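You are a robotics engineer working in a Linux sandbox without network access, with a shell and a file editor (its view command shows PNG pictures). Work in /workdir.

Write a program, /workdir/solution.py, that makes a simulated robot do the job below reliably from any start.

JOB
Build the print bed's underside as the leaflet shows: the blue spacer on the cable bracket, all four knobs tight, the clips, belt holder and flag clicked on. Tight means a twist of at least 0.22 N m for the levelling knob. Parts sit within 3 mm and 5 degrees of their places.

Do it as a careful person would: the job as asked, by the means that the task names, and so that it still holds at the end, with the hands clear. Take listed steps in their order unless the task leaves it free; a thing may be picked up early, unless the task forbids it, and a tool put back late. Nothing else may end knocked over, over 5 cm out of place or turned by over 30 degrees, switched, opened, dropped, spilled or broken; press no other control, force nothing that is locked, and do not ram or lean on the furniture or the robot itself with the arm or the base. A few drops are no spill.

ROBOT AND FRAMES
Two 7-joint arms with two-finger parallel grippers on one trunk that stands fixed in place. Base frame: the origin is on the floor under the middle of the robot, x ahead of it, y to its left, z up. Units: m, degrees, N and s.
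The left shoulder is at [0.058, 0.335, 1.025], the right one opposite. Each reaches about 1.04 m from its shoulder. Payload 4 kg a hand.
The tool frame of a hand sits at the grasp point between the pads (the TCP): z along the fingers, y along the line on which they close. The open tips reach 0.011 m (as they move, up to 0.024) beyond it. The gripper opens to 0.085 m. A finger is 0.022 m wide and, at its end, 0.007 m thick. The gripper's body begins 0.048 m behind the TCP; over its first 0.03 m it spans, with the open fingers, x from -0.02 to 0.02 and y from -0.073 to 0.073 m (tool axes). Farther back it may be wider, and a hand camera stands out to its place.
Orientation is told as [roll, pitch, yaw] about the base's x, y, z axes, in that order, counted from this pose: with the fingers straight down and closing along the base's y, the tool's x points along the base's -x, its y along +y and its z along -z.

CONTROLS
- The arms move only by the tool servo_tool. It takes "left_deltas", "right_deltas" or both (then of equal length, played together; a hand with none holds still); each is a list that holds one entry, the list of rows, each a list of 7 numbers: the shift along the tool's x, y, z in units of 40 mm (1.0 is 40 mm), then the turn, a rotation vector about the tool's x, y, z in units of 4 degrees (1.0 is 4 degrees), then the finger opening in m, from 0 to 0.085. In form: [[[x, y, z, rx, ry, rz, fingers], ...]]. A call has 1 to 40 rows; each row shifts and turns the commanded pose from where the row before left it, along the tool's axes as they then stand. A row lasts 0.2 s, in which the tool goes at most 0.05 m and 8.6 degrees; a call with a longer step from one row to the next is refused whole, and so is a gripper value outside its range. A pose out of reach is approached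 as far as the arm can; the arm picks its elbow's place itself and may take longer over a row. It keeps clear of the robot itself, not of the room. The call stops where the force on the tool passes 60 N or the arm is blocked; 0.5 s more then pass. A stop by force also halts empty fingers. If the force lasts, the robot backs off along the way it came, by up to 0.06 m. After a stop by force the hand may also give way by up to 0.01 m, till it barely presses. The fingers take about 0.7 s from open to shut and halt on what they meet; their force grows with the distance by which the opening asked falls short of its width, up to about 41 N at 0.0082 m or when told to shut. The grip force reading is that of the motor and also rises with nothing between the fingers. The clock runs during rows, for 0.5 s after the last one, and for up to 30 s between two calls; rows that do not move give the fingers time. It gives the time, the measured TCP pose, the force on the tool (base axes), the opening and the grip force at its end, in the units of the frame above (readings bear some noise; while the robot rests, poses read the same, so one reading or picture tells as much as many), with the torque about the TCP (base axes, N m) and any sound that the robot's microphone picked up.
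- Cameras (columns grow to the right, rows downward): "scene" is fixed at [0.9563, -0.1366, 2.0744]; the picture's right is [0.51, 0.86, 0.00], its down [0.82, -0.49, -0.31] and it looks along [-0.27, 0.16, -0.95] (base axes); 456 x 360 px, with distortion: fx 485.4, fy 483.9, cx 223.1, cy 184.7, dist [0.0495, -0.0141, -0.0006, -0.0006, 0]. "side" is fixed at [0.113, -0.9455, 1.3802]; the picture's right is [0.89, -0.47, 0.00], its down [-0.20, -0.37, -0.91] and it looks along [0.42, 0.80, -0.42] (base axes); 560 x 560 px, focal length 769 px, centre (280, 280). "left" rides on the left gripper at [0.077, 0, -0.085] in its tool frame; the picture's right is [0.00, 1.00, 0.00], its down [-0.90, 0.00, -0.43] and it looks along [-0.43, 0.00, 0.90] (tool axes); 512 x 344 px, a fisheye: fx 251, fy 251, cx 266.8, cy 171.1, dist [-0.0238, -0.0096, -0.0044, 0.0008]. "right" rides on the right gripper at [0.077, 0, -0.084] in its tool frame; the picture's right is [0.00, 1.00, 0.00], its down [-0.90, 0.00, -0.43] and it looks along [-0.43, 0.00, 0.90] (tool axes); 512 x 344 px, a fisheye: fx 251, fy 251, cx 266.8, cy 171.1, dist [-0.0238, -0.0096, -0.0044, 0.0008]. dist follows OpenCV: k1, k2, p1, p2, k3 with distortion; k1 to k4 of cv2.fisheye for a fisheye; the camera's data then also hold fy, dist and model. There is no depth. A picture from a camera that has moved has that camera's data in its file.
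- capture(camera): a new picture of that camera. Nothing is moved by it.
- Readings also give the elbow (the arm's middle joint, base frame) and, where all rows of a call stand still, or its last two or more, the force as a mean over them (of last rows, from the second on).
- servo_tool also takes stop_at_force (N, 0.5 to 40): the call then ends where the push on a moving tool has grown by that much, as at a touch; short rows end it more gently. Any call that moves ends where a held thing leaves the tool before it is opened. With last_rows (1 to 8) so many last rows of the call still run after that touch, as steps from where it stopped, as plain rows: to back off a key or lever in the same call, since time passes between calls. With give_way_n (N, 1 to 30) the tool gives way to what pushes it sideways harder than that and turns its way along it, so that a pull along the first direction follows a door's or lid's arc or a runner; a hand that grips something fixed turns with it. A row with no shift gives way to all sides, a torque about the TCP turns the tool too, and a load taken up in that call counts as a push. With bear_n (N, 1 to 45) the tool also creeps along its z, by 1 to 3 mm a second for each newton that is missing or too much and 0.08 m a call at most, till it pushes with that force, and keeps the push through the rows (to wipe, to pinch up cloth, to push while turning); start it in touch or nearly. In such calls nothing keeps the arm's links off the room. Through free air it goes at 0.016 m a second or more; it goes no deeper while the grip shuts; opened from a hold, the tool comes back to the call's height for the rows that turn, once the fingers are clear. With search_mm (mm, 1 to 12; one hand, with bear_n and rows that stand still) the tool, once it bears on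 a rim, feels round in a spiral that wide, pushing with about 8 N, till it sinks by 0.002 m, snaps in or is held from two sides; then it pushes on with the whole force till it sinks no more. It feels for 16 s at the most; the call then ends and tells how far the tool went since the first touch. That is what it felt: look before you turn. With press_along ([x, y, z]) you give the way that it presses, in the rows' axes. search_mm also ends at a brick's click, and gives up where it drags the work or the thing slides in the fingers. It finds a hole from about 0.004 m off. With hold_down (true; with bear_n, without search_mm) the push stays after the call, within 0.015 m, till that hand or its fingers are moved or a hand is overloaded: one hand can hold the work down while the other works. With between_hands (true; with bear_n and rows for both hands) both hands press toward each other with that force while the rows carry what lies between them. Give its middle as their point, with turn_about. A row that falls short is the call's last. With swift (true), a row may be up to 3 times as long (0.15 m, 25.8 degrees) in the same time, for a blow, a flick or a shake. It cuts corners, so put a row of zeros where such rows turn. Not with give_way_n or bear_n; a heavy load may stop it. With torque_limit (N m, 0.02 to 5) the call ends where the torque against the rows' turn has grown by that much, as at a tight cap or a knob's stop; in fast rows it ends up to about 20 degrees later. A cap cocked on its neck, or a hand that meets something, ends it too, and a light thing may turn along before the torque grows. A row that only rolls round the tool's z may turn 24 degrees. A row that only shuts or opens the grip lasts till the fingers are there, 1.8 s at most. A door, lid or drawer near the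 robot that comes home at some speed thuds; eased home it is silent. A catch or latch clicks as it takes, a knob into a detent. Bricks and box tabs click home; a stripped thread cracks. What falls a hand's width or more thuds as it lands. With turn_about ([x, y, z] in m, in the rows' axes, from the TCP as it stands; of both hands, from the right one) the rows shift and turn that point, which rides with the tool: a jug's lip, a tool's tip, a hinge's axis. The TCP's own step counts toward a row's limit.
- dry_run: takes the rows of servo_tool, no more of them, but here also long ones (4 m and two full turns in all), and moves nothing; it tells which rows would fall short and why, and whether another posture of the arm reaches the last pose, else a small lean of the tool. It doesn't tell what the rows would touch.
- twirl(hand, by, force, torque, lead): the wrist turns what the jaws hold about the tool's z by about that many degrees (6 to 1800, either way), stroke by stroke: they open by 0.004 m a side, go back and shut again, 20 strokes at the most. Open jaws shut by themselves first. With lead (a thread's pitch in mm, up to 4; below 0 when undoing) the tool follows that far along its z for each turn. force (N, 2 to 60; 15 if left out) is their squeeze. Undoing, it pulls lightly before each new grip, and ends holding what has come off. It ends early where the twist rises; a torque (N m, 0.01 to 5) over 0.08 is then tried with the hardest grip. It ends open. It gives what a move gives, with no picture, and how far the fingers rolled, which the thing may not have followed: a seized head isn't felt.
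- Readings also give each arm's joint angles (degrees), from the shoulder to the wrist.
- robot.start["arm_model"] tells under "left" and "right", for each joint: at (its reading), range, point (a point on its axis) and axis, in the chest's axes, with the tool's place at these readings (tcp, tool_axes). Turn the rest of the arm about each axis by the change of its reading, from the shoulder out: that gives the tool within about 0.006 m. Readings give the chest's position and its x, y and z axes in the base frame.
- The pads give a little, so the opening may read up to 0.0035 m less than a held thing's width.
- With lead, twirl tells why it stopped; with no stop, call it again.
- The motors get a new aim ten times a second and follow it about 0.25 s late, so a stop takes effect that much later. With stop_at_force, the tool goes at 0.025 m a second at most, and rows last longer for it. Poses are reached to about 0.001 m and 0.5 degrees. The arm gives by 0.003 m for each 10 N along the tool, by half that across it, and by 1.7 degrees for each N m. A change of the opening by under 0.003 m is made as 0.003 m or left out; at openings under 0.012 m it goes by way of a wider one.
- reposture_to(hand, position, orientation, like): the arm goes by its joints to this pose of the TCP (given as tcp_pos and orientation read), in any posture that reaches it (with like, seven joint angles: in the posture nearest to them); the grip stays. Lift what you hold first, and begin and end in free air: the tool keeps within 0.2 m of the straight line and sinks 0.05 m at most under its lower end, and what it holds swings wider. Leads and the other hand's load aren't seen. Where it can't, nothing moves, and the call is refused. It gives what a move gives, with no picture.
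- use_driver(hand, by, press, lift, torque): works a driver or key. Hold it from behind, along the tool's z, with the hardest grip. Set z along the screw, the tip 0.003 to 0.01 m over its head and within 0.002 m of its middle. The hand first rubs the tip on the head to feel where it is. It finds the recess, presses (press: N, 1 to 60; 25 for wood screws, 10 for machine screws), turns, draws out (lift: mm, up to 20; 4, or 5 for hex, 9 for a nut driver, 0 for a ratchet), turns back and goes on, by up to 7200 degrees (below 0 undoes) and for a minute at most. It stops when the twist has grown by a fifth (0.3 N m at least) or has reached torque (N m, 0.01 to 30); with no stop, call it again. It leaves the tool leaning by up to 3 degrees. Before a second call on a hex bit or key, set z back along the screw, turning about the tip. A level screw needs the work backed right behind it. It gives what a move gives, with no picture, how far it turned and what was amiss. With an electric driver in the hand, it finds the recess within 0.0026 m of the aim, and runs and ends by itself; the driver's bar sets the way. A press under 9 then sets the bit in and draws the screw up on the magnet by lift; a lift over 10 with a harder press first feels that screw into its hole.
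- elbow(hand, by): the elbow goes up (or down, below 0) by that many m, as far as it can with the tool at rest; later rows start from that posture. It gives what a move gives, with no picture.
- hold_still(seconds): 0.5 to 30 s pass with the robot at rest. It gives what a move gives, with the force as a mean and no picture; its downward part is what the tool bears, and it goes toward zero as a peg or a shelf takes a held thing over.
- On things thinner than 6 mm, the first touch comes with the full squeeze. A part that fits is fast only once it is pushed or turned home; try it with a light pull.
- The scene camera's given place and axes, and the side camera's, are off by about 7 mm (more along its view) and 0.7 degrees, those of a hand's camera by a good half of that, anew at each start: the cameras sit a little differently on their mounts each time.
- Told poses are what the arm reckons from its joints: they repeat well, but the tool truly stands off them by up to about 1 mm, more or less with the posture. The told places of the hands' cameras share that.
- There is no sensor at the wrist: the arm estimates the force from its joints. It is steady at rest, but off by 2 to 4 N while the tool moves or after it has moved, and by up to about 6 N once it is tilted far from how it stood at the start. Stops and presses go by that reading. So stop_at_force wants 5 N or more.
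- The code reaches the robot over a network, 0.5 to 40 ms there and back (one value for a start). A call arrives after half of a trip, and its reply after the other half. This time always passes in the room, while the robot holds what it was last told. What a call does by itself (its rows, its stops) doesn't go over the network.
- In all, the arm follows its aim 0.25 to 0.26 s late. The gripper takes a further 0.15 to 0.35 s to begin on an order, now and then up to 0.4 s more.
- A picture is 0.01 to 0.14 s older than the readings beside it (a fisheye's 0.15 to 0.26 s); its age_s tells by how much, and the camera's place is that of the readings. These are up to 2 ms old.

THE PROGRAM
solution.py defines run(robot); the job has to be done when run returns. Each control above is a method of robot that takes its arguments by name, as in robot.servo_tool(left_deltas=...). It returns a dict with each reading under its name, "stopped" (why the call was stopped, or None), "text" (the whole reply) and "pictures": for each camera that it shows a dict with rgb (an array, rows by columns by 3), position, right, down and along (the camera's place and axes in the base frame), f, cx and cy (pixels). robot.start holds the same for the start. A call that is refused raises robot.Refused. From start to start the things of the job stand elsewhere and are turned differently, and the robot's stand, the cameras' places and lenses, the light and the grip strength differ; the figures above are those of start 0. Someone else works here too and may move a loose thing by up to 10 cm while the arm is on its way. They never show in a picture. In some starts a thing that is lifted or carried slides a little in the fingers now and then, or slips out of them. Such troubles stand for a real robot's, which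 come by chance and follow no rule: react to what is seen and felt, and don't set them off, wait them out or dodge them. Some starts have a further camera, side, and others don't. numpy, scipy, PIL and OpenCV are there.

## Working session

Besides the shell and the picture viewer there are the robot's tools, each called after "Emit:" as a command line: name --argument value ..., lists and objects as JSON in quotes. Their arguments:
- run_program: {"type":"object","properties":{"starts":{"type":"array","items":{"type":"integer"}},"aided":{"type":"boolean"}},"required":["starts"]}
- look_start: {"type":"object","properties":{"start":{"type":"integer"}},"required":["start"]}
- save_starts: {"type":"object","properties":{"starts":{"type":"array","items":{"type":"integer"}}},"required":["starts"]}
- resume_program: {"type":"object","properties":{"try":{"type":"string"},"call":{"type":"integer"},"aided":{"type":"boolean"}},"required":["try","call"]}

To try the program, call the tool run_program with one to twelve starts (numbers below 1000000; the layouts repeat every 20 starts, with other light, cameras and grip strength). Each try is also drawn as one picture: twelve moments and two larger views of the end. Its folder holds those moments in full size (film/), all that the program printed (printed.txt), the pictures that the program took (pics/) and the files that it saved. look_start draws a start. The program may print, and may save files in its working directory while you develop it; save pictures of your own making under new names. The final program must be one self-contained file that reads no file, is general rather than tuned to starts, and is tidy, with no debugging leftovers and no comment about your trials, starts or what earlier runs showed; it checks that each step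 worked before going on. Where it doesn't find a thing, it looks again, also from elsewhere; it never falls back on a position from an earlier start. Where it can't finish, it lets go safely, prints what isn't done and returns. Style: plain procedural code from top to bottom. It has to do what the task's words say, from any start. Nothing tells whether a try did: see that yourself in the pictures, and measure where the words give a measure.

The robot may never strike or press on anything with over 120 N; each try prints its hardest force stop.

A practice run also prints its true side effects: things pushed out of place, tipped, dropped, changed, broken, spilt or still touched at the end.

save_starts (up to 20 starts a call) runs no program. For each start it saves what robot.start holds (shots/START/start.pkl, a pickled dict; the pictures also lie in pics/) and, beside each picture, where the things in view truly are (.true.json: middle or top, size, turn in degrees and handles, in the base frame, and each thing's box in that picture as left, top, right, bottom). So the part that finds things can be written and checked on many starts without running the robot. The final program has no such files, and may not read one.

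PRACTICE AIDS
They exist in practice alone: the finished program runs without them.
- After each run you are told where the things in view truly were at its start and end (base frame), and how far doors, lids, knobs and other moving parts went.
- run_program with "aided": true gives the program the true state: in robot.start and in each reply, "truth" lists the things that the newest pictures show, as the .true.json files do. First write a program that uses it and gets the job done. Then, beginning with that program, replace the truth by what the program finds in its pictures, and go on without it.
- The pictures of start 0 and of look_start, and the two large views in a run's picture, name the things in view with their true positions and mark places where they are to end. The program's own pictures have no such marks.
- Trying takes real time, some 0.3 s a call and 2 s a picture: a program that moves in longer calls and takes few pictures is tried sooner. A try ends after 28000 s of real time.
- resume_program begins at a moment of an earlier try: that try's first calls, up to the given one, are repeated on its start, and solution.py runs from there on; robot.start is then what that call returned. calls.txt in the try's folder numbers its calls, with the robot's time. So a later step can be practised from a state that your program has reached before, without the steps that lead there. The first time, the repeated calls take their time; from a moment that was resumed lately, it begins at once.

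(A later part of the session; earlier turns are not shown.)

View /workdir/runs/048_start172/film.png

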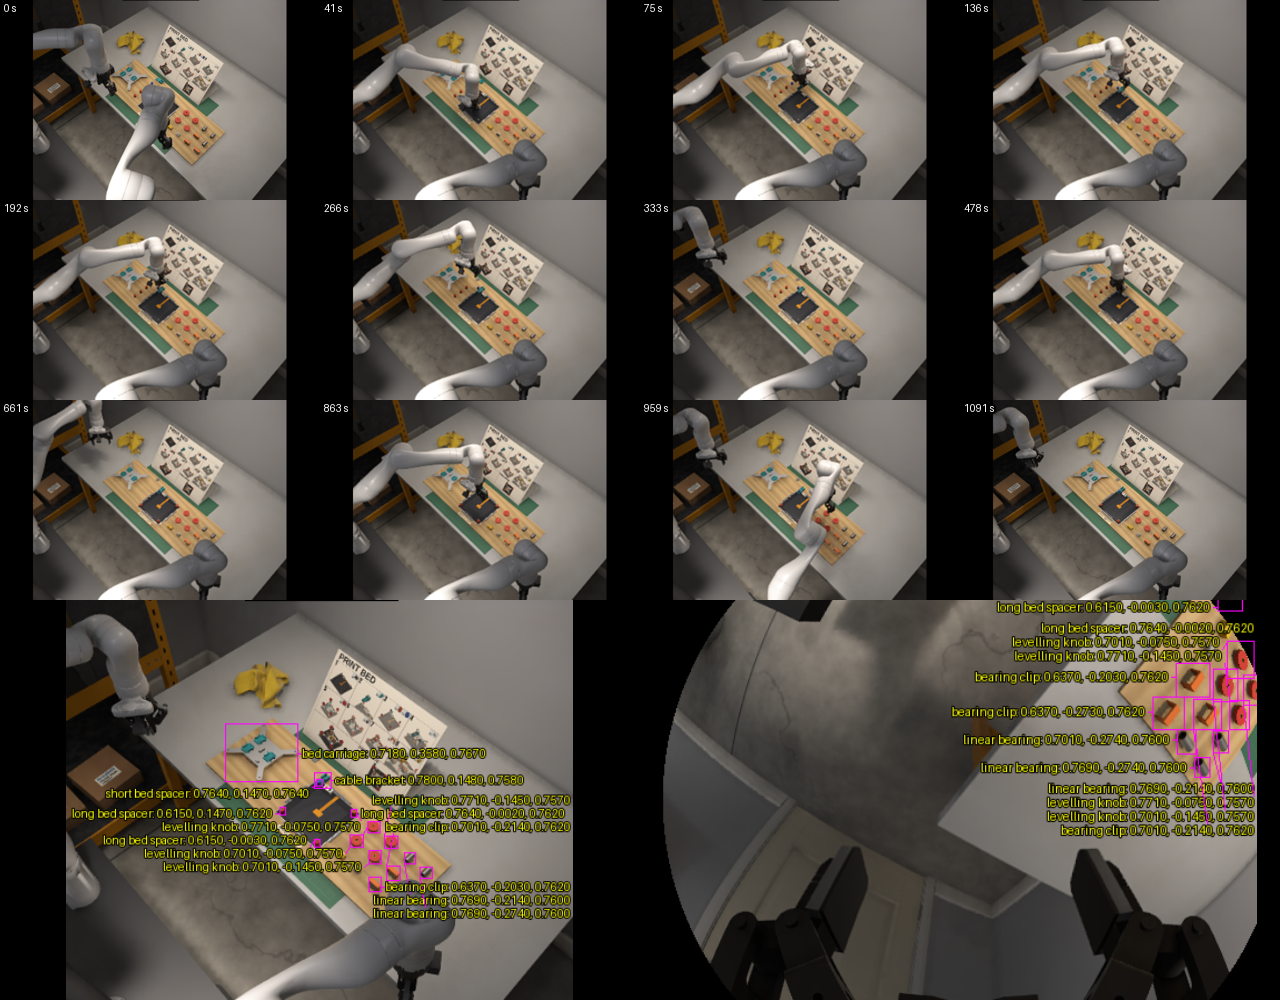

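```bash
cd /workdir && python build.py && cat src/f_grip.py
```

```text
2005 lines


# ---------------------------------------------------------------- choosing a grip

HOVER = 0.005               # a held part is measured this far above where it can first touch
RELEASE_BY = 0.009          # how much wider than a part the fingers open to let it go
AWKWARD = 22                # the hindrance from which a part is moved before it is taken
UPRIGHT = 25                # the tilt up to which a part is taken as it lies


def grip_on(kind, pose, yaw, pitch, roll=0.0):
    """The pose of the tool that holds the upright part, turned and leaned so against it."""
    part, axes = PARTS[kind], hand_axes(yaw, pitch, roll)
    tips = np.r_[part.get("grip", (0, 0)), part["low"] + 11 * abs(np.sin(np.radians(pitch)))] / 1000
    return pose @ frame(tips - axes[:, 2] * tip_reach(part["width"] / 1000), axes)


def grip_yaws(kind):
    return np.arange(0, 360, 180 if PARTS[kind]["period"] else 15) + PARTS[kind].get("across", 0)


def hand_outline(opening):
    """Points on the fingers, their links, the gripper's body and its camera, in the tool's frame."""
    half, tip = opening * 500, tip_reach(opening) * 1000
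    points = [(x, side * (half + out * thick), tip - back) for x in (-11, -5.5, 0, 5.5, 11) for out in (0, 0.5, 1)
              for back, thick in ((0, 7.5), (8, 11), (12, 13), (16, 15), (20, 15), (32, 17)) for side in BOTH]
    points += [(x, side * (half + out), tip - 40) for x in (-18, 0, 18) for out in (0, 15, 30) for side in BOTH]
    profile = [(-20, -48), (-38, -80), (60, -70), (80, -75), (98, -85)]
    points += [(x, y, z) for y in (-24, -8, 8, 24) for x, z in profile]
    return np.array(points) / 1000


def clearance(tool, opening, things):
    """How far the hand stays from these things."""
    points, least = apply(tool, hand_outline(opening)), 0.02
    for kind, pose in things:
        corners, local = MODELS[kind]["corners"], apply(inverse(pose), points)
        local = local[((local > corners.min(0) - least) & (local < corners.max(0) + least)).all(1)]
        for solid in MODELS[kind]["solids"] if len(local) else ():
            least = min(least, (local @ solid["normals"].T - solid["offsets"]).max(1).min())
    return least


def crowding(tool, opening, things):
    return max(0.0, 0.004 - clearance(tool, opening, things)) * 8000


def hindrance(job, tool, opening, things):
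    """What counts against a grip: too little room, and that the fingers have met something in one like it."""
    alike = [other for other in job["blocked"] if length((other - tool)[:3, 3]) < 0.012
             and other[:3, 2] @ tool[:3, 2] > 0.98 and abs(other[:3, 1] @ tool[:3, 1]) > 0.95]
    return crowding(tool, opening, things) + 25 * len(alike)


def neighbours(job, kind, pose):
    return [thing for thing in all_things(job) if length(middle_of(*thing) - middle_of(kind, pose)) > 0.004]


def plan_grip(job, kind, pose, goal, hands=HANDS):
    """Picks the hand and the grip that reach both the part and its place with the least lean and the most room."""
    part, things, best = PARTS[kind], neighbours(job, kind, pose), {"cost": np.inf}
    width, pose = part["width"] / 1000, pose if tilt_of(pose) > 3 else level(pose)
    opening = width + min(1.5 * width, 0.018)
    leans = product(range(-16, 37, 4), (0, -5, 5, -10, 10, -15, 15) if kind == "cable bracket" else (0,))
    options = [(max(pitch, -1.8 * pitch) + 2 * abs(roll) + 6 * (hand != job["working"]), hand, pitch, roll)
               for pitch, roll in leans for hand in hands]
    for cost, hand, pitch, roll in sorted(options):
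        if cost > best["cost"]:
            break
        now, higher = twist(job, hand, job["aim"][hand]), width * abs(np.sin(np.radians(roll)))
        takes = {yaw: raised(grip_on(kind, pose, yaw, pitch, roll), higher) for yaw in grip_yaws(kind)}
        takes = {yaw: tool for yaw, tool in takes.items() if reachable(job, hand, raised(tool, 0.015))}
        puts = {yaw: raised(grip_on(kind, goal, yaw, pitch), higher) for yaw in grip_yaws(kind)}
        puts = {yaw: tool for yaw, tool in puts.items()
                if reachable(job, hand, raised(tool, part["entry"] / 1000 + HOVER))}
        if not takes or len(puts) < (7 if kind == "knob" else 1):
            continue
        best_twist = 160 + 110 * SIDE[hand] if kind == "knob" else 180      # a knob then has a long first stroke
        take_cost = {yaw: hindrance(job, tool, opening, things) for yaw, tool in takes.items()}
        put_cost = {yaw: crowding(tool, width + RELEASE_BY, things) + 0.03 * abs(twist(job, hand, tool) - best_twist)
                    for yaw, tool in puts.items()}
        twists = {yaw: twist(job, hand, tool) for yaw, tool in puts.items()}
        for take, tool in takes.items():
            taking = twist(job, hand, tool)
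            for put in puts if part["period"] < 360 else {take} & set(puts):
                total = cost + take_cost[take] + put_cost[put] + 0.01 * (abs(taking - now) + abs(taking - twists[put]))
                if total < best["cost"]:
                    best = {"cost": total, "hand": hand, "pose": pose, "width": width, "opening": opening, "take": tool,
                            "pitch": pitch, "hindrance": take_cost[take], "held": inverse(puts[put]) @ goal}
    return best


def same_looks(kind, pose):
    """The poses in which a lying part looks just as it does in this one."""
    _, period = max(RESTS[kind], key=lambda rest: turn(*rest[0])[2] @ pose[2, :3])
    middle = middle_of(kind, pose)
    return [frame(middle, turn(z=yaw)) @ frame(-middle) @ pose for yaw in range(0, 360, max(period, 30))]


def low_grip(kind, pose, axes, aside, ups):
    """The deepest grip near the part's middle that keeps the fingers off the floor, whichever of these ways is up."""
    corners = apply(pose, MODELS[kind]["corners"])
    width, tips = np.ptp(corners @ axes[:, 1]), middle_of(kind, pose) + axes @ [aside, 0, 0.007]
    for up in ups:
        tips = tips + up * max(0.0, (corners @ up).min() + 0.002 + 0.011 * abs(axes[:, 0] @ up) - tips @ up)
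    return frame(tips - axes[:, 2] * tip_reach(width), axes), width


def far_for(job, hand, spot):
    """What counts against a spot at which this hand can't lean freely."""
    return 100 * max(0.0, length((spot - job["shoulder"][hand])[:2]) - 0.66)


def plan_shift(job, kind, pose):
    """Picks a grip in which a part that has tipped over can be turned up, by a right angle at the most.

    Where there is none, or where the part stands upright but awkwardly, it picks one to move the part as it lies.
    """
    things, tilt, best = neighbours(job, kind, pose), tilt_of(pose), {"cost": np.inf}
    moving = {hand: 45 + min((far_for(job, hand, spot) for spot in job["free spots"]), default=0) for hand in HANDS}
    options = []
    for lying in same_looks(kind, pose):
        sides = [lying[:3, k] for k in np.argsort(-np.ptp(MODELS[kind]["corners"], axis=0)) if abs(lying[2, k]) < 0.1]
        options += [(lying, side, 0) for side in sides]
        if tilt > 10:
            options.append((lying, np.cross(lying[:3, 2], UP) if tilt < 150 else sides[0], min(tilt, 90)))
    ways = product((0, -0.005, 0.005), options, HANDS, BOTH, range(-30, 61, 10))
    for aside, (lying, side, angle), hand, sense, pitch in ways:
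        cost = moving[hand] * (angle == 0) + 0.3 * abs(pitch - 15) + 6 * (hand != job["working"]) + 2000 * abs(aside)
        if cost > best["cost"] or not -30 <= pitch + sense * angle <= 60:
            continue
        turning = spin(side / length(side) * angle)
        axes = hand_axes(heading_of(sense * side) - 90, pitch)
        take, width = low_grip(kind, lying, axes, aside, [UP, turning.T @ UP])
        if reachable(job, hand, raised(take, 0.015)):
            against = hindrance(job, take, width + RELEASE_BY, things)
            cost += against + 100 * (against > AWKWARD)
            if cost < best["cost"]:
                best = {"cost": cost, "hand": hand, "pose": lying, "width": width, "opening": width + RELEASE_BY,
                        "take": take, "hindrance": against, "held": inverse(take) @ lying,
                        "turned": turning @ lying[:3, :3]}
    return best


def plan_set_down(job, hand, axes):
    """Picks a free spot and a yaw at which to set the held part down, lying so. Gives the part's pose there."""
    (kind, held), things, best = job["held"], all_things(job), (np.inf, None)
    marks = np.vstack([apply(pose, MODELS[other]["points"]) for other, pose in things])[:, :2]
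    heading = axes[:, 2] if 10 < tilt_of(axes) < 150 else axes @ turn(z=PARTS[kind].get("across", 0))[:, 0]
    for spot, yaw in product(job["free spots"], range(0, 360, 20)):
        pose = resting(kind, turn(z=yaw) @ axes, spot, job["bed"][2, 3])
        tool, inward = pose @ inverse(held), (job["shoulder"][hand] - spot)[:2]
        cost = 1500 * max(0.0, 0.05 - length(marks - spot[:2]).min()) + 20 * length(spot - job["aim"][hand][:3, 3])
        cost += far_for(job, hand, spot) + 10 * (1 - (turn(z=yaw) @ heading)[:2] @ inward / length(inward))
        if cost < best[0] and reachable(job, hand, raised(tool, 0.015)):
            best = min(best, (cost + crowding(tool, job["width"] + RELEASE_BY, things), pose), key=itemgetter(0))
    if best[1] is None:
        raise GiveUp(f"there is no room to set the {kind} down")
    return best[1]


# ---------------------------------------------------------------- taking a part

def take(job, kind, plan):
    """Grips the part and notes how it sits in the hand."""
    hand, width = plan["hand"], plan["width"]
    job["opening"][hand], job["last seen"] = plan["opening"], middle_of(kind, plan["pose"])
    above = raised(plan["take"], 0.028)
    above = leaned(job, hand, above, above[:3, 3], ARM_REACH + 0.003)
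    if job["working"] == hand and length((above - job["aim"][hand])[:2, 3]) < 0.02:
        travel(job, hand, above, job["aim"][hand][2, 3])
    else:
        go_free(job, hand, above, 0)
    for _ in range(2):
        if not move(job, hand, plan["take"], 0.005, 1, stop_at_force=10):
            break
    forget(job, job["last seen"])
    arrived = length((tool_pose(job, hand) - plan["take"])[:3, 3]) < 0.003
    if arrived:
        set_fingers(job, hand, 0.0)
    if not (arrived and -0.0042 < job["now"][hand + "_finger_gap"] - width < 0.0025):
        job["misses"].append(job["last seen"])
        job["blocked"].append(plan["take"])
        raise Setback("the fingers didn't get hold of it" if arrived else "the fingers met something on the way down")
    miss = plan["take"][:3, :3].T @ (tool_pose(job, hand) - plan["take"])[:3, 3] * [1, 0, 1]
    job["held"], job["width"] = (kind, shifted(plan["held"], -miss)), width
    if kind not in ("bearing", "carriage") and floor_at(job, job["last seen"]) == floor_at(job, None):
        job["free spots"].append(job["last seen"])


def carry(job, hand, goal, rest=3):
    """Takes the held part over everything else."""
    kind, held = job["held"]
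    corners = apply(held, MODELS[kind]["corners"])
    below = max(-(corners @ pose[2, :3]).min() for pose in (job["aim"][hand], goal))
    travel(job, hand, goal, highest(job) + 0.009 + below, rest)


def let_go(job, hand):
    """Opens the fingers and rises a little, so that they don't sink onto what the part rests on."""
    gap = job["now"][hand + "_finger_gap"]
    job["held"], job["opening"][hand] = None, min(0.085, gap + (0.007 if gap < 0.008 else RELEASE_BY + 0.002))
    move(job, hand, raised(job["aim"][hand], 0.001), rest=1)


def set_down(job, hand, axes):
    """Sets the held part down on the board, lying so."""
    kind, held = job["held"]
    pose = job["taken from"] if kind == "carriage" else plan_set_down(job, hand, axes)
    log('  set down', pstr(pose))  #DEV
    carry(job, hand, raised(pose @ inverse(held), 0.014), 0)
    for _ in range(2):
        move(job, hand, raised(pose @ inverse(held), -0.001), 0.004, stop_at_force=8)
        if height_over(job, hand, pose @ inverse(held)) < 0.003:
            break
    let_go(job, hand)
    job["loose"].append((kind, pose, 0.7))
    job["laid"] = pose


def drag_free(job, kind, pose):
    """Draws a part that no grip reaches away from what it lies against, with the shut fingers on its top."""
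    things, middle = neighbours(job, kind, pose), middle_of(kind, pose)
    heights = apply(pose, MODELS[kind]["corners"])[:, 2]
    marks = np.vstack([apply(place, MODELS[other]["points"]) for other, place in things])
    away = middle - marks[marks[:, 2] > heights.min() + 0.002]
    away = (away / length(away)[:, None] ** 5).sum(0) * [1, 1, 0]
    options = []
    for hand, yaw, pitch in product(HANDS, range(0, 360, 15), (0, 10, 20, 30)):
        axes = hand_axes(yaw, pitch)
        tips = np.r_[middle[:2], heights.max()] + 0.011 * axes[:, 0] * (pitch > 0)
        tool = frame(tips - axes[:, 2] * tip_reach(0), axes)
        if reachable(job, hand, raised(tool, 0.01)):
            options.append((hindrance(job, tool, 0.0, things) + 0.3 * pitch, hand, tool))
    if not options:
        raise GiveUp(f"the {kind} lies out of reach")
    _, hand, tool = min(options, key=itemgetter(0))
    log('  drag', hand, round(_, 1), pstr(tool), mm(away / length(away)))  #DEV
    job["opening"][hand] = 0.0
    go_free(job, hand, raised(tool, 0.005), 1)
    push(job, hand, 6)
    move(job, hand, shifted(job["aim"][hand], 0.028 * away / length(away)), 0.006, stop_at_force=15)
    move(job, hand, raised(job["aim"][hand], 0.02), 0.01)
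    job["blocked"].append(tool)
    forget(job, middle)


def as_laid(job, kind, pose):
    """A lying part's ends may look alike. One that the hand has just laid there points the way it was laid."""
    laid, middle = job["laid"], middle_of(kind, pose)
    if laid is not None and length(middle_of(kind, laid) - middle) < 0.006 and laid[:2, 2] @ pose[:2, 2] < -0.9:
        return frame(middle, turn(z=180)) @ frame(-middle) @ pose
    return pose


def shift_part(job, kind, pose):
    """Turns up a part that has tipped over, or moves it to where it can be taken."""
    point = middle_of(kind, pose)
    misses = misses_at(job, point) % 3          # the hand's own shadow may have lain on it
    shot = look_at(job, nearer_hand(job, point), point, 0.18 + 0.03 * misses, 30 + 70 * misses)
    pose = find_again(job, shot, kind, pose)
    if pose is None:
        return
    plan = plan_shift(job, kind, as_laid(job, kind, pose) if kind == "belt holder" else pose)
    log('  plan shift', plan.get("hand"), 'cost', round(plan["cost"], 1), pstr(pose), 'take', "hand" in plan and pstr(plan["take"]))  #DEV
    if "hand" not in plan or is_awkward(plan) and (on_bed(job, pose) or misses_at(job, job["last seen"])):
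        drag_free(job, kind, pose)
    else:
        take(job, kind, plan)
        set_down(job, plan["hand"], plan["turned"])


def is_awkward(plan):
    return "hand" not in plan or plan["hindrance"] > AWKWARD


def best_finds(job, kind):
    """The poses of the likeliest parts of this kind. One that has fallen on the bed comes first: it is in the way."""
    found = candidates(job, kind)
    if job["last seen"] is not None:
        least = SURE + 0.07 * (PARTS[kind]["colour"] == "pale")
        found = [(merit, pose) for merit, pose in found if merit > least and on_bed(job, pose)] or found
    return [pose for merit, pose in found if merit >= min(found[0][0], max(SURE, found[0][0] - 0.15))]


def fetch(job, kind, goal):
    """Finds a part of this kind, measures it from just above and takes it. Gives the plan of the grip."""
    shifts_left, angles = 6 * (kind in RESTS), [30, 130, 80, 180]
    for _ in range(20):
        if angles:
            search_for(job, kind, angles[0])
            angles = angles if is_known(job, kind) else angles[1:]
        poses = best_finds(job, kind)
        if not poses:
            continue
        plans = [plan_grip(job, kind, pose, goal) for pose in poses if tilt_of(pose) < UPRIGHT]
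        plan = min(plans, key=itemgetter("cost"), default={})
        if shifts_left and is_awkward(plan):
            shift_part(job, kind, plan.get("pose", poses[0]))
            shifts_left -= 1
            continue
        if "hand" not in plan:
            break
        higher = 0.025 * min(misses_at(job, middle_of(kind, plan["pose"])), 2)       # out of the hand's own shadow
        hand, above = plan["hand"], raised(plan["take"], (0.1 if kind == "carriage" else 0.055) + higher)
        job["opening"][hand] = 0.085 if kind == "carriage" else plan["opening"]
        go_free(job, hand, leaned(job, hand, above, above[:3, 3]))
        pose = find_again(job, look(job, hand), kind, plan["pose"])
        plan = plan_grip(job, kind, pose, goal, [hand]) if pose is not None and tilt_of(pose) < UPRIGHT else {}
        if "hand" in plan and not (shifts_left and is_awkward(plan)):
            log('  plan', hand, 'pitch', plan["pitch"], 'cost', round(plan["cost"], 1), round(plan["hindrance"]), 'take', pstr(plan["take"]))  #DEV
            job["taken from"] = pose
            take(job, kind, plan)
            return plan
    raise GiveUp(f"no {kind} can be found and taken")
```

Emit:
run_program --starts '[172,171]'

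```text
start 172: the program ran to its end; ended at 583 s after 309 calls; force stops 0; side effects: none; picture: runs/049_start172/film.png
truly, at the start (base frame, m): cable bracket middle [0.827, 0.209, 0.758], turned -180.0 degrees; short bed spacer middle [0.777, 0.225, 0.756], turned -90.0 degrees; long bed spacer middle [0.73, 0.225, 0.758], turned -90.0 degrees; long bed spacer middle [0.683, 0.225, 0.758], turned -90.0 degrees; long bed spacer middle [0.636, 0.225, 0.758], turned -90.0 degrees; bed carriage middle [0.715, 0.363, 0.767], turned -90.0 degrees; linear bearing middle [0.769, -0.213, 0.76], turned -90.0 degrees; linear bearing middle [0.769, -0.273, 0.76], turned -90.0 degrees; linear bearing middle [0.701, -0.273, 0.76], turned -90.0 degrees; levelling knob middle [0.771, -0.073, 0.757], turned -90.0 degrees; levelling knob middle [0.771, -0.143, 0.757], turned -90.0 degrees; levelling knob middle [0.701, -0.073, 0.757], turned -90.0 degrees; levelling knob middle [0.701, -0.143, 0.757], turned -90.0 degrees; bearing clip middle [0.637, -0.202, 0.762], turned -90.0 degrees; bearing clip middle [0.637, -0.272, 0.762], turned -90.0 degrees; bearing clip middle [0.701, -0.212, 0.762], turned -90.0 degrees
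truly, at the end (base frame, m): cable bracket middle [0.775, 0.152, 0.776], turned -89.0 degrees; short bed spacer middle [0.777, 0.225, 0.756], turned -90.0 degrees; long bed spacer middle [0.73, 0.225, 0.758], turned -90.0 degrees; long bed spacer middle [0.683, 0.225, 0.758], turned -90.0 degrees; long bed spacer middle [0.636, 0.225, 0.758], turned -90.0 degrees; bed carriage middle [0.715, 0.363, 0.767], turned -90.0 degrees; linear bearing middle [0.769, -0.213, 0.76], turned -90.0 degrees; linear bearing middle [0.769, -0.273, 0.76], turned -90.0 degrees; linear bearing middle [0.701, -0.273, 0.76], turned -90.0 degrees; levelling knob middle [0.771, -0.073, 0.757], turned -90.0 degrees; levelling knob middle [0.771, -0.143, 0.757], turned -90.0 degrees; levelling knob middle [0.701, -0.073, 0.757], turned -90.0 degrees; levelling knob middle [0.701, -0.143, 0.757], turned -90.0 degrees; bearing clip middle [0.637, -0.202, 0.762], turned -90.0 degrees; bearing clip middle [0.637, -0.272, 0.762], turned -90.0 degrees; bearing clip middle [0.701, -0.212, 0.762], turned -90.0 degrees
cable bracket: it isn't home; trying again
cable bracket: the fingers didn't get hold of it; trying again
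Stopped: no cable bracket can be found and taken
Not fitted: cable bracket, blue spacer, red spacer, red spacer, red spacer, carriage, knob, knob, knob, knob, bearing, bearing, bearing, clip, clip, clip, belt holder, flag

start 171: the program ran to its end; ended at 1174 s after 567 calls; force stops 0; side effects: none; picture: runs/049_start171/film.png
truly, at the start (base frame, m): cable bracket middle [0.827, 0.209, 0.758], turned -180.0 degrees; short bed spacer middle [0.777, 0.225, 0.756], turned -90.0 degrees; long bed spacer middle [0.73, 0.225, 0.758], turned -90.0 degrees; long bed spacer middle [0.683, 0.225, 0.758], turned -90.0 degrees; long bed spacer middle [0.636, 0.225, 0.758], turned -90.0 degrees; bed carriage middle [0.715, 0.363, 0.767], turned -90.0 degrees; linear bearing middle [0.769, -0.213, 0.76], turned -90.0 degrees; linear bearing middle [0.769, -0.273, 0.76], turned -90.0 degrees; linear bearing middle [0.701, -0.273, 0.76], turned -90.0 degrees; levelling knob middle [0.771, -0.073, 0.757], turned -90.0 degrees; levelling knob middle [0.771, -0.143, 0.757], turned -90.0 degrees; levelling knob middle [0.701, -0.073, 0.757], turned -90.0 degrees; levelling knob middle [0.701, -0.143, 0.757], turned -90.0 degrees; bearing clip middle [0.637, -0.202, 0.762], turned -90.0 degrees; bearing clip middle [0.637, -0.272, 0.762], turned -90.0 degrees; bearing clip middle [0.701, -0.212, 0.762], turned -90.0 degrees
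truly, at the end (base frame, m): cable bracket middle [0.782, 0.147, 0.758], turned -91.0 degrees; short bed spacer middle [0.766, 0.148, 0.764], turned -94.0 degrees; long bed spacer middle [0.763, -0.002, 0.762], turned -107.0 degrees; long bed spacer middle [0.613, 0.0, 0.762], turned -99.0 degrees; bed carriage middle [0.69, 0.074, 0.777], turned -91.0 degrees; linear bearing middle [0.664, 0.112, 0.786], turned -91.0 degrees; linear bearing middle [0.689, 0.036, 0.786], turned -90.0 degrees; linear bearing middle [0.716, 0.111, 0.786], turned 89.0 degrees; levelling knob middle [0.764, -0.002, 0.783], turned -92.0 degrees; levelling knob middle [0.614, 0.0, 0.783], turned -2.0 degrees; levelling knob middle [0.766, 0.148, 0.783], turned -75.0 degrees; levelling knob middle [0.616, 0.15, 0.783], turned -102.0 degrees; bearing clip middle [0.664, 0.111, 0.788], turned -91.0 degrees; bearing clip middle [0.689, 0.037, 0.788], turned -91.0 degrees; bearing clip middle [0.716, 0.111, 0.788], turned -91.0 degrees; belt holder middle [0.69, 0.074, 0.785], turned 89.0 degrees
All parts are fitted.
```

```bash
cd /workdir && cat lg.sh ev.sh sh.sh; head -c 9000 runs/049_start172/log.txt | cut -c1-220
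```

```text
#!/bin/bash
# lg.sh RUN [width]: plans, setbacks and the like
grep -vE "^  \[|   shot|     lift|follow|seen|   held|   down|   home" runs/$1/log.txt | sed -E 's/ rpy / /g; s/, /,/g; s/-0\.0([],])/0\1/g; s/([0-9])\.0([],])/\1\2/g' | cut -c1-${2:-130}
#!/bin/bash
# ev.sh RUN fromstep tostep : the events of a run
awk -v a=$2 -v b=$3 '/^STEP/{n=$2} n>=a&&n<=b' runs/$1/log.txt | grep -vE "^  \[|   shot|     lift" | sed -E 's/ rpy / /g; s/, /,/g; s/np.float64//g; s/'"'"'//g; s/ +/ /g; s/-0\.0([],])/0\1/g; s/([0-9])\.0([],])/\1\2/g' | cut -c1-${4:-120}
#!/bin/bash
# sh.sh RUN from to : compact log lines of calls from..to
awk -v a=$2 -v b=$3 '/^  \[[0-9]+\]/{n=substr($1,2)+0} n>=a&&n<=b' runs/$1/log.txt | sed -E "s/, /,/g; s/STOP stopped in row ([0-9]+) \((left|right) hand\): /S\1 /; s/'//g; s/torque_limit/tl/; s/stop_at_force/sf/; s/ +/ /g; s/the torque grew by.*/TQ/; s/np.float64//g" | cut -c1-${4:-135}
  [1] t1.9 l  7  [479.1, 275.4, 1024.9] [0.2, -15.0, 15.0] F [-0.2, -0.9, 0.4] Tz 0.07 g 85.1 0.1 q7 142  
  [2] t3.9 r  7  [478.3, -275.4, 1024.6] [0.0, -14.9, -15.1] F [3.6, -1.7, 1.7] Tz -0.07 g 85.1 0.0 q7 139  
   shot 3 left
   shot 4 right
  [5] t6.4 l  6  [428.6, 446.1, 1023.7] [0.1, -4.8, 55.0] F [0.4, 1.4, -0.4] Tz 0.13 g 85.1 0.1 q7 135  
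  [6] t10.9 r  20  [658.0, 62.6, 884.4] [0.2, 25.1, -156.8] F [1.5, -3.0, 0.9] Tz 0.12 g 85.1 0.1 q7 -19  
  [7] t11.8 r  2  [658.1, 62.5, 884.7] [0.2, 25.1, -156.8] F [1.5, -3.3, 0.7] Tz 0.14 g 85.1 0.0 q7 -18  
   shot 8 right
calib right 0.78
  [9] t15.1 r  12  [679.5, 70.7, 891.7] [4.9, 13.8, -75.6] F [1.9, -2.4, 0.3] Tz -0.03 g 85.1 0.0 q7 70  
  [10] t16.0 r  2  [679.4, 70.6, 891.4] [4.9, 13.7, -75.7] F [2.1, -2.3, 0.5] Tz -0.02 g 85.1 0.1 q7 70  
   shot 11 right
calib right 0.8
  [12] t19.1 r  12  [637.2, 76.5, 883.0] [-0.1, -10.1, 3.7] F [0.8, -3.8, 0.3] Tz 0.05 g 85.1 0.1 q7 133  
  [13] t20.0 r  2  [637.3, 76.5, 882.3] [-0.1, -10.0, 3.6] F [0.8, -3.5, 0.3] Tz 0.06 g 85.1 0.1 q7 133  
   shot 14 right
calib right 0.8
  [15] t24.4 r  15  [429.9, -444.8, 1024.6] [0.2, -5.0, -55.0] F [2.3, -1.9, -0.3] Tz -0.07 g 85.1 0.1 q7 133  
  [16] t28.1 l  16  [651.3, 80.4, 885.4] [0.1, 24.8, 167.1] F [-0.4, 0.3, -0.3] Tz 0.14 g 85.1 0.1 q7 -13  
  [17] t29.1 l  2  [651.4, 80.7, 885.6] [0.0, 24.8, 167.0] F [-0.3, 0.3, -0.2] Tz 0.14 g 85.1 0.0 q7 -12  
   shot 18 left
calib left 0.74
  [19] t32.1 l  12  [691.7, 78.5, 880.9] [-0.1, 12.0, 87.8] F [0.1, -0.4, -0.3] Tz -0.08 g 85.1 0.1 q7 70  
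  [20] t33.0 l  2  [691.6, 78.5, 880.8] [-0.2, 12.0, 87.8] F [0.0, -0.4, -0.3] Tz -0.08 g 85.1 0.0 q7 69  
   shot 21 left
calib left 0.76
  [22] t36.1 l  12  [643.1, 66.5, 871.2] [0.1, -10.1, 7.4] F [1.8, 0.3, 0.8] Tz 0.01 g 85.1 0.0 q7 126  
  [23] t37.0 l  2  [643.2, 66.4, 870.2] [0.1, -10.1, 7.5] F [0.6, 1.0, 0.3] Tz -0.02 g 85.1 0.0 q7 125  
   shot 24 left
calib left 0.77
mounts [2.0, 1.3, -7.4] rpy [-0.6, 0.3, -0.3] [-0.2, 2.7, 4.8] rpy [-0.2, 0.4, -0.6] bed [687.8, 74.9, 753.3] rpy [0.0, 0.0, -0.1]
  [25] t39.6 l  8  [643.0, 75.3, 785.9] [-0.2, 0.0, 6.0] F [0.5, 0.5, 1.1] Tz -0.08 g 0.0 32.9 q7 133  
  [26] t41.4 l  6 {'bear_n': 8} [641.0, 76.1, 776.2] [-0.3, -0.2, 6.0] F [1.4, 0.9, 7.2] Tz -0.07 g 0.0 34.9 q7 133  
  [27] t43.1 l  6 {'bear_n': 3} [640.9, 76.1, 776.3] [-0.3, -0.2, 6.0] F [2.4, 0.1, 2.7] Tz -0.1 g 0.0 32.6 q7 133  
  [28] t44.2 l  3  [640.4, 76.4, 794.8] [-0.3, 0.0, 6.0] F [-0.4, -1.6, 0.3] Tz -0.27 g 0.0 33.1 q7 133  
   felt bed -5.0
mounts [2.0, 1.3, -7.4] rpy [-0.6, 0.3, -0.3] [-0.2, 2.7, 4.8] rpy [-0.2, 0.4, -0.6] bed [687.8, 74.9, 753.3] rpy [0.0, 0.0, -0.1]
STEP 0 cable bracket call 28 t 44.2
  [29] t47.6 l  12  [697.6, 297.9, 902.6] [0.4, 0.0, 28.3] F [-0.7, -1.5, 0.5] Tz 0.03 g 85.1 0.1 q7 136  
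  [30] t48.5 l  2  [697.6, 297.6, 902.6] [0.4, 0.0, 28.2] F [-0.6, -1.5, 0.4] Tz 0.03 g 85.1 0.0 q7 136  
   shot 31 left
   follow bed 0.88 [688.7, 74.4, 752.8] rpy [0.0, 0.0, -0.1]
   seen [('carriage', [714.3, 362.5, 765.2], 0, 0, 0.72), ('cable bracket', [826.0, 224.4, 753.3], -90, 0, 0.55), ('blue spacer', [775.9, 224.2, 753.3], 0, 0, 0.75), ('red spacer', [635.0, 224.6, 753.3], -1, 0, 0.82), ('
   recall cable bracket [826.0, 224.4, 753.3] rpy [0.0, 0.0, -90.2]
  [32] t55.1 l  12  [820.8, 199.1, 839.4] [-9.9, 7.9, 89.7] F [-0.4, -0.3, 0.8] Tz 0.05 g 38.5 0.0 q7 79  
   shot 33 left
   seen [('cable bracket', [824.7, 223.6, 753.3], -90, 0, 0.8), ('cable bracket', [824.7, 223.6, 753.3], -90, 0, 0.56)]
  plan left pitch 8 cost 37.7 0 take [820.4, 199.0, 785.2] rpy [-170.0, -8.0, -90.3]
  [34] t56.8 l  3  [820.6, 199.0, 812.5] [-9.9, 7.9, 89.7] F [0.2, -1.0, 0.2] Tz 0.12 g 38.5 0.1 q7 79  
  [35] t58.8 l  7 {'stop_at_force': 10} [820.2, 198.6, 784.2] [-9.9, 7.9, 89.7] F [-0.3, 0.3, 1.4] Tz 0.04 g 38.5 0.1 q7 79  
  [36] t60.3 l  2  [820.2, 198.5, 785.5] [-9.9, 7.9, 89.7] F [0.3, -0.4, 1.6] Tz 0.07 g 20.4 44.6 q7 79  
  [37] t65.0 l  21  [788.9, 148.8, 818.6] [0.3, 8.1, 179.6] F [0.5, -0.3, -0.8] Tz 0.12 g 20.4 45.5 q7 -16  
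   shot 38 left
   held 0.43 [-0.1, 0.9, 0.0] rpy [-0.0, -0.0, -0.5]
   follow bed 0.81 [688.4, 72.3, 753.7] rpy [-0.0, -0.0, -0.1]
  [39] t66.3 l  2  [788.7, 147.6, 817.3] [0.3, 8.1, -179.9] F [0.1, -0.1, -0.1] Tz 0.05 g 20.4 45.0 q7 -17  
  [40] t67.0 l  1  [788.6, 147.4, 815.7] [0.3, 8.1, -179.9] F [0.4, -0.2, 0.5] Tz 0.06 g 20.0 44.8 q7 -17  
  [41] t68.2 l  8 {'stop_at_force': 7} [788.8, 147.3, 815.2] [0.3, 8.1, -179.9] F [1.7, -0.6, 0.7] Tz 0.11 g 20.0 44.8 q7 -17 STOP stopped in row 3 (left hand): the force on the tool changed by as much as was asked; the 
   down 7 off [0.2, -0.4, 28.9] entry 28.0
  [42] t70.4 l  8 {'stop_at_force': 11} [790.1, 148.8, 796.5] [-0.1, 8.1, -179.4] F [4.7, -0.6, 0.0] Tz 0.1 g 20.0 45.2 q7 -17 STOP stopped in row 8 (left hand): the force on the tool changed by as much as was asked; the
   down 11 off [1.5, 1.1, 10.2] entry 28.0
  [43] t87.5 l  3 {'bear_n': 9, 'search_mm': 2.5} [791.9, 149.4, 795.5] [-0.5, 8.0, -177.9] F [1.8, 2.7, 6.2] Tz -0.09 g 20.0 44.0 q7 -19  {'the left tool went since the first touch': [0.0018, 0.0005, -0.001]}
   searched off [3.3, 1.7, 9.2]
  [44] t88.6 l  3  [790.0, 147.1, 813.1] [-0.5, 7.9, -178.4] F [-0.4, -0.6, -0.9] Tz -0.03 g 20.0 44.7 q7 -18  
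  [45] t89.9 l  4  [788.4, 147.8, 818.5] [0.4, 8.1, -179.7] F [1.3, -1.1, -0.8] Tz 0.01 g 20.0 44.2 q7 -16  
   shot 46 left
   held 0.22 [0.0, 0.3, -0.0] rpy [-0.0, 0.0, -0.3]
   follow bed 0.79 [688.3, 71.6, 753.6] rpy [-0.0, -0.0, -0.1]
  [47] t91.2 l  2  [788.5, 146.8, 816.4] [0.4, 8.1, -179.7] F [0.9, 0.0, -0.4] Tz 0.1 g 20.0 44.9 q7 -17  
  [48] t91.9 l  1  [788.1, 147.0, 815.4] [0.4, 8.1, -179.7] F [-0.5, 0.7, 0.5] Tz 0.15 g 20.0 44.8 q7 -17  
  [49] t93.9 l  8 {'stop_at_force': 7} [790.4, 148.2, 798.8] [0.1, 8.2, -179.6] F [4.0, 1.6, 0.1] Tz 0.04 g 20.0 44.9 q7 -17 STOP stopped in row 7 (left hand): the force on the tool changed by as much as was asked; the c
   down 7 off [1.9, 1.1, 12.6] entry 28.0
  [50] t95.2 l  4 {'stop_at_force': 11} [790.2, 148.1, 794.8] [0.2, 8.7, -179.6] F [3.6, 1.1, 8.6] Tz 0.09 g 20.0 44.4 q7 -17  
   down 11 off [1.7, 1.0, 8.6] entry 28.0
  [51] t112.0 l  3 {'bear_n': 9, 'search_mm': 2.5} [792.3, 149.4, 793.8] [0.2, 7.7, -178.0] F [-3.1, -1.9, 4.9] Tz 0.03 g 20.0 44.8 q7 -18  {'the left tool went since the first touch': [0.0023, 0.0013, -0.0011]}
   searched off [3.8, 2.3, 7.6]
   home off [3.6, 1.5, 8.0] 
  [52] t112.9 l  2  [793.1, 151.7, 790.2] [-0.2, 7.9, -178.5] F [0.4, -1.2, -0.4] Tz 0.01 g 30.7 0.1 q7 -17  
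  [53] t115.0 l  8  [792.7, 151.7, 839.3] [-0.2, 7.9, -178.5] F [0.8, -0.6, -1.0] Tz 0.02 g 30.7 0.1 q7 -17  
   shot 54 left
   follow bed 0.7 [689.6, 72.6, 753.9] rpy [-0.0, -0.0, -0.2]
     lift 0.0 0.54 True [-0.2, 0.1, 0.3] rpy [-0.0, 0.0, 3.3]
     lift 2.0 0.54 True [0.2, 0.2, 1.9] rpy [-0.0, 0.2, 3.2]
     lift 4.0 0.51 True [0.2, 0.3, 3.7] rpy [-0.0, 0.3, 3.2]
     lift 6.0 0.48 True [0.0, 0.3, 5.9] rpy [-0.1, 0.1, 3.0]
     lift 8.0 0.46 True [-0.2, 0.4, 7.8] rpy [-0.1, 0.1, 2.6]
   check cable bracket 0.54 [-0.2, 0.1, 0.3] rpy [-0.0, 0.0, 3.3]
  [55] t120.5 l  23  [768.2, 144.5, 848.0] [-0.5, -5.7, 15.4] F [-0.7, -0.7, 0.7] Tz 0.15 g 30.7 0.2 q7 144  
  [56] t122.0 l  2  [768.1, 144.6, 847.5] [-0.6, -5.7, 15.4] F [-1.2, -0.7, 0.1] Tz 0.14 g 85.1 0.1 q7 144  
   shot 57 left
   follow bed 0.77 [689.6, 74.9, 753.1] rpy [0.0, -0.0, -0.3]
   follow bed 0.78 [689.6, 74.9, 753.1] rpy [0.0, -0.0, -0.3]
     lift 0.0 0.29 False [-0.3, -0.1, -0.5] rpy [0.3, 0.1, 4.1]
     lift 2.0 0.28 False [-0.0, 0.5, 2.1] rpy [0.3, -0.0, 2.9]
     lift 4.0 0.32 False [-0.2, 1.0, 4.2] rpy [0.2, -0.0, 1.4]
     lift 6.0 0.32 False [-0.1, 0.7, 6.1] rpy [0.2, 0.0, 1.7]
     lift 8.0 0.34 False [0.1, 0.4, 8.1] rpy [0.2, -0.0, 2.4]
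   check cable bracket 0.0 False
  [58] t125.4 l  13  [772.4, 140.8, 848.1] [-7.6, -0.7, 105.9] F [0.6, -1.1, 0.4] Tz -0.04 g 85.1 0.1 q7 55  
  [59] t126.3 l  2  [772.1, 140.8, 847.2] [-7.6, -0.8, 105.9] F [0.6, -0.5, -0.4] Tz -0.03 g 85.1 0.0 q7 55  
   shot 60 left
   follow bed 0.73 [688.8, 73.1, 753.6] rpy [0.0, 0.0, -0.2]
   follow bed 0.75 [688.8, 73.1, 753.6] rpy [0.0, 0.0, -0.2]
     lift 0.0 0.17 False [-0.1, -0.2, -0.3] rpy [0.1, -0.0, 0.5]
     lift 2.0 0.16 False [0.1, 0.3, 2.3] rpy [-0.0, 0.1, -0.8]
     lift 4.0 0.17 False [-0.2, -0.1, 3.9] rpy [0.1, 0.0, -0.4]
     lift 6.0 0.15 False [-0.6, 0.0, 6.1] rpy [-0.0, -0.1, 1.2]
     lift 8.0 0.16 False [-0.3, -0.0, 8.1] rpy [-0.0, -0.0, 0.9]
   check cable bracket 0.0 False
  SETBACK it isn't home
  [61] t129.7 l  13  [767.0, 144.8, 847.4] [-0.1, -5.5, 15.3] F [-0.3, -0.1, -0.5] Tz -0.05 g 85.1 0.0 q7 144  
  [62] t130.6 l  2  [767.0, 144.7, 847.1] [-0.1, -5.5, 15.4] F [-0.3, 0.0, -0.4] Tz -0.05 g 85.1 0.1 q7 144  
   shot 63 left
   follow bed 0.75 [689.4, 74.9, 753.3] rpy [0.0, -0.0, -0.3]
   follow bed 0.77 [689.4, 74.9, 753.3] r
```

```bash
cd /workdir && grep -n "^def " src/c_vision.py src/e_find.py src/g_fit.py src/d_motion.py | cut -c1-150
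```

```text
src/c_vision.py:16:def project(shot, points):
src/c_vision.py:24:def project_with_slopes(shot, points):
src/c_vision.py:29:def cast(shot, pixels, height):
src/c_vision.py:40:def in_picture(shot, pixels, margin=8):
src/c_vision.py:46:def behind(points, eye, solids):
src/c_vision.py:56:def edges_in_view(shot, kind, pose, others):
src/c_vision.py:70:def across_edges(slopes, along):
src/c_vision.py:76:def edge_offsets(shot, kind, pose, index, reach):
src/c_vision.py:97:def rigid_slopes(points, slopes, about):
src/c_vision.py:103:def small_move(amounts, about):
src/c_vision.py:107:def robust(offsets, weight, reach):
src/c_vision.py:111:def fit(shot, kind, guess, about, slack, others=(), reaches=REACHES):
src/c_vision.py:132:def grid(side, step, heights=(0,)):
src/c_vision.py:137:def sweep(shot, kind, guess, shifts, others=()):
src/c_vision.py:153:def fit_widely(shot, kind, guess, others=(), shifts=grid(0.018, 0.002, np.arange(-0.02, 0.021, 0.004))):
src/c_vision.py:159:def level(pose, height=None):
src/c_vision.py:164:def calibrate(shots, height=None):
src/c_vision.py:198:def develop(shot, mount):
src/c_vision.py:209:def cover(shot, solids, pose, canvas, corner=(0, 0)):
src/c_vision.py:217:def colour_mask(shot, colour):
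src/c_vision.py:224:def colourless_mask(shot, bed):
src/c_vision.py:236:def grown(mask, size):
src/c_vision.py:240:def blobs(mask, least=20):
src/c_vision.py:247:def spot_bed(shot):
src/c_vision.py:268:def fit_carriage(shot, guess):
src/c_vision.py:279:def spot_carriage(shot, floor):
src/c_vision.py:294:def resting(kind, axes, middle, floor):
src/c_vision.py:300:def middle_of(kind, pose):
src/c_vision.py:304:def span_of(shot, kind, place):
src/c_vision.py:309:def overlap(shot, kind, pose, patch, centre, size):
src/c_vision.py:319:def outline_mask(shot, kind, pose):
src/c_vision.py:323:def coloured_share(shot, kind, pose, colour):
src/c_vision.py:329:def oddness(shot, kind, pose, patch, ground):
src/c_vision.py:340:def first_guesses(shot, kind, patch, centre, span, floor):
src/c_vision.py:357:def floors_under(shot, pixel, floor_at):
src/c_vision.py:362:def right_end_up(shot, kind, pose):
src/c_vision.py:370:def explain(shot, kind, patch, floor, known):
src/c_vision.py:391:def halves(patch):
src/c_vision.py:398:def parts_in(shot, kinds, patch, floor_at, known):
src/c_vision.py:418:def perched(shot, kind, pose, patch, others):
src/c_vision.py:429:def gleams(shot, point, radius):
src/c_vision.py:452:def spot_bearings(shot, point, radius, floor_at, known):
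src/c_vision.py:468:def spot_again(shot, kind, pose, others):
src/c_vision.py:475:def spot(shot, colour, floor_at, screens, known, in_question):
src/e_find.py:11:def look(job, hand):
src/e_find.py:19:def base_pose(job, base):
src/e_find.py:23:def assembly(job):
src/e_find.py:27:def all_things(job):
src/e_find.py:31:def highest(job):
src/e_find.py:35:def floor_at(job, point):
src/e_find.py:49:def on_bed(job, pose):
src/e_find.py:53:def go_free(job, hand, goal, rest=3):
src/e_find.py:61:def park(job):
src/e_find.py:72:def look_at(job, hand, point, distance, turned=30, pitch=-5):
src/e_find.py:80:def nearer_hand(job, point):
src/e_find.py:84:def first_sight_of_bed(job):
src/e_find.py:100:def feel_bed(job, hand):
src/e_find.py:115:def calibrate_cameras(job):
src/e_find.py:139:def follow(job, shot, base, others=()):
src/e_find.py:161:def find_bed_again(job):
src/e_find.py:177:def in_line(shot, one, other):
src/e_find.py:183:def note_loose(job, shot, point, radius):
src/e_find.py:228:def misses_at(job, point):
src/e_find.py:232:def candidates(job, kind):
src/e_find.py:239:def is_known(job, kind):
src/e_find.py:243:def recall(job, kind):
src/e_find.py:254:def survey(job, point, turned):
src/e_find.py:260:def search_for(job, kind, turned):
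src/e_find.py:275:def forget(job, point):
src/e_find.py:280:def find_again(job, shot, kind, pose):
src/e_find.py:295:def shows_in_place(shot, kind, pose, support):
src/e_find.py:303:def find_in_place(job, shot, kind, base, place):
src/g_fit.py:5:def measure_held(job, shot):
src/g_fit.py:29:def line_up(job, hand, base, place):
src/g_fit.py:49:def height_over(job, hand, home):
src/g_fit.py:53:def feel_in(job, hand, home):
src/g_fit.py:76:def press_in(job, hand, home, entry):
src/g_fit.py:87:def insert(job, hand, base, place):
src/g_fit.py:101:def snapped(job):
src/g_fit.py:105:def click_home(job, hand):
src/g_fit.py:122:def plan_stroke(job, hand, knob, pitches):
src/g_fit.py:138:def arc(knob, start, end, step):
src/g_fit.py:145:def yaw_after(job, hand, last):
src/g_fit.py:149:def tare(job, hand):
src/g_fit.py:154:def turn_stroke(job, hand, knob, pitch, last, felt):
src/g_fit.py:182:def screw_down(job, hand, pitch):
src/g_fit.py:213:def sits_right(kind, off):
src/g_fit.py:218:def inspect(job, kind, base, place):
src/g_fit.py:232:def take_in_place(job, kind, goal, off):
src/g_fit.py:246:def fit_part(job, kind, base, place, off):
src/g_fit.py:270:def put_aside(job, hand):
src/g_fit.py:284:def back_off(job):
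src/g_fit.py:299:def do_step(job, kind, base, place):
src/g_fit.py:322:def straighten_bracket(job):
src/g_fit.py:336:def run(robot):
src/d_motion.py:12:def call(job, control, **arguments):
src/d_motion.py:23:def tool_pose(job, hand):
src/d_motion.py:27:def hand_axes(yaw, pitch=0.0, roll=0.0):
src/d_motion.py:31:def wrist_offset(job, hand, pose):
src/d_motion.py:35:def stretch(job, hand, pose):
src/d_motion.py:39:def heading_to(job, hand, pose):
src/d_motion.py:43:def twist(job, hand, pose):
src/d_motion.py:47:def twist_of_wrist(job, hand):
src/d_motion.py:52:def out_of_posture(job, hand):
src/d_motion.py:57:def reachable(job, hand, pose):
src/d_motion.py:63:def leaned(job, hand, pose, pivot, limit=ARM_REACH):
src/d_motion.py:73:def way_between(job, hand, start, goal, step):
src/d_motion.py:92:def rows_through(poses, start, opening):
src/d_motion.py:105:def play(job, hand, poses, **options):
src/d_motion.py:125:def move(job, hand, goal, step=0.035, rest=0, **options):
src/d_motion.py:129:def settle(job, hand, poses):
src/d_motion.py:138:def set_fingers(job, hand, opening):
src/d_motion.py:143:def travel(job, hand, goal, height, rest=0):
src/d_motion.py:169:def push(job, hand, force, **options):
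src/d_motion.py:178:def ease_off(job, hand):
src/d_motion.py:186:def view_pose(job, hand, target, distance, yaw, pitch=0.0):
src/d_motion.py:192:def lookout_pose(job, hand):
src/d_motion.py:197:def park_pose(job, hand):
```

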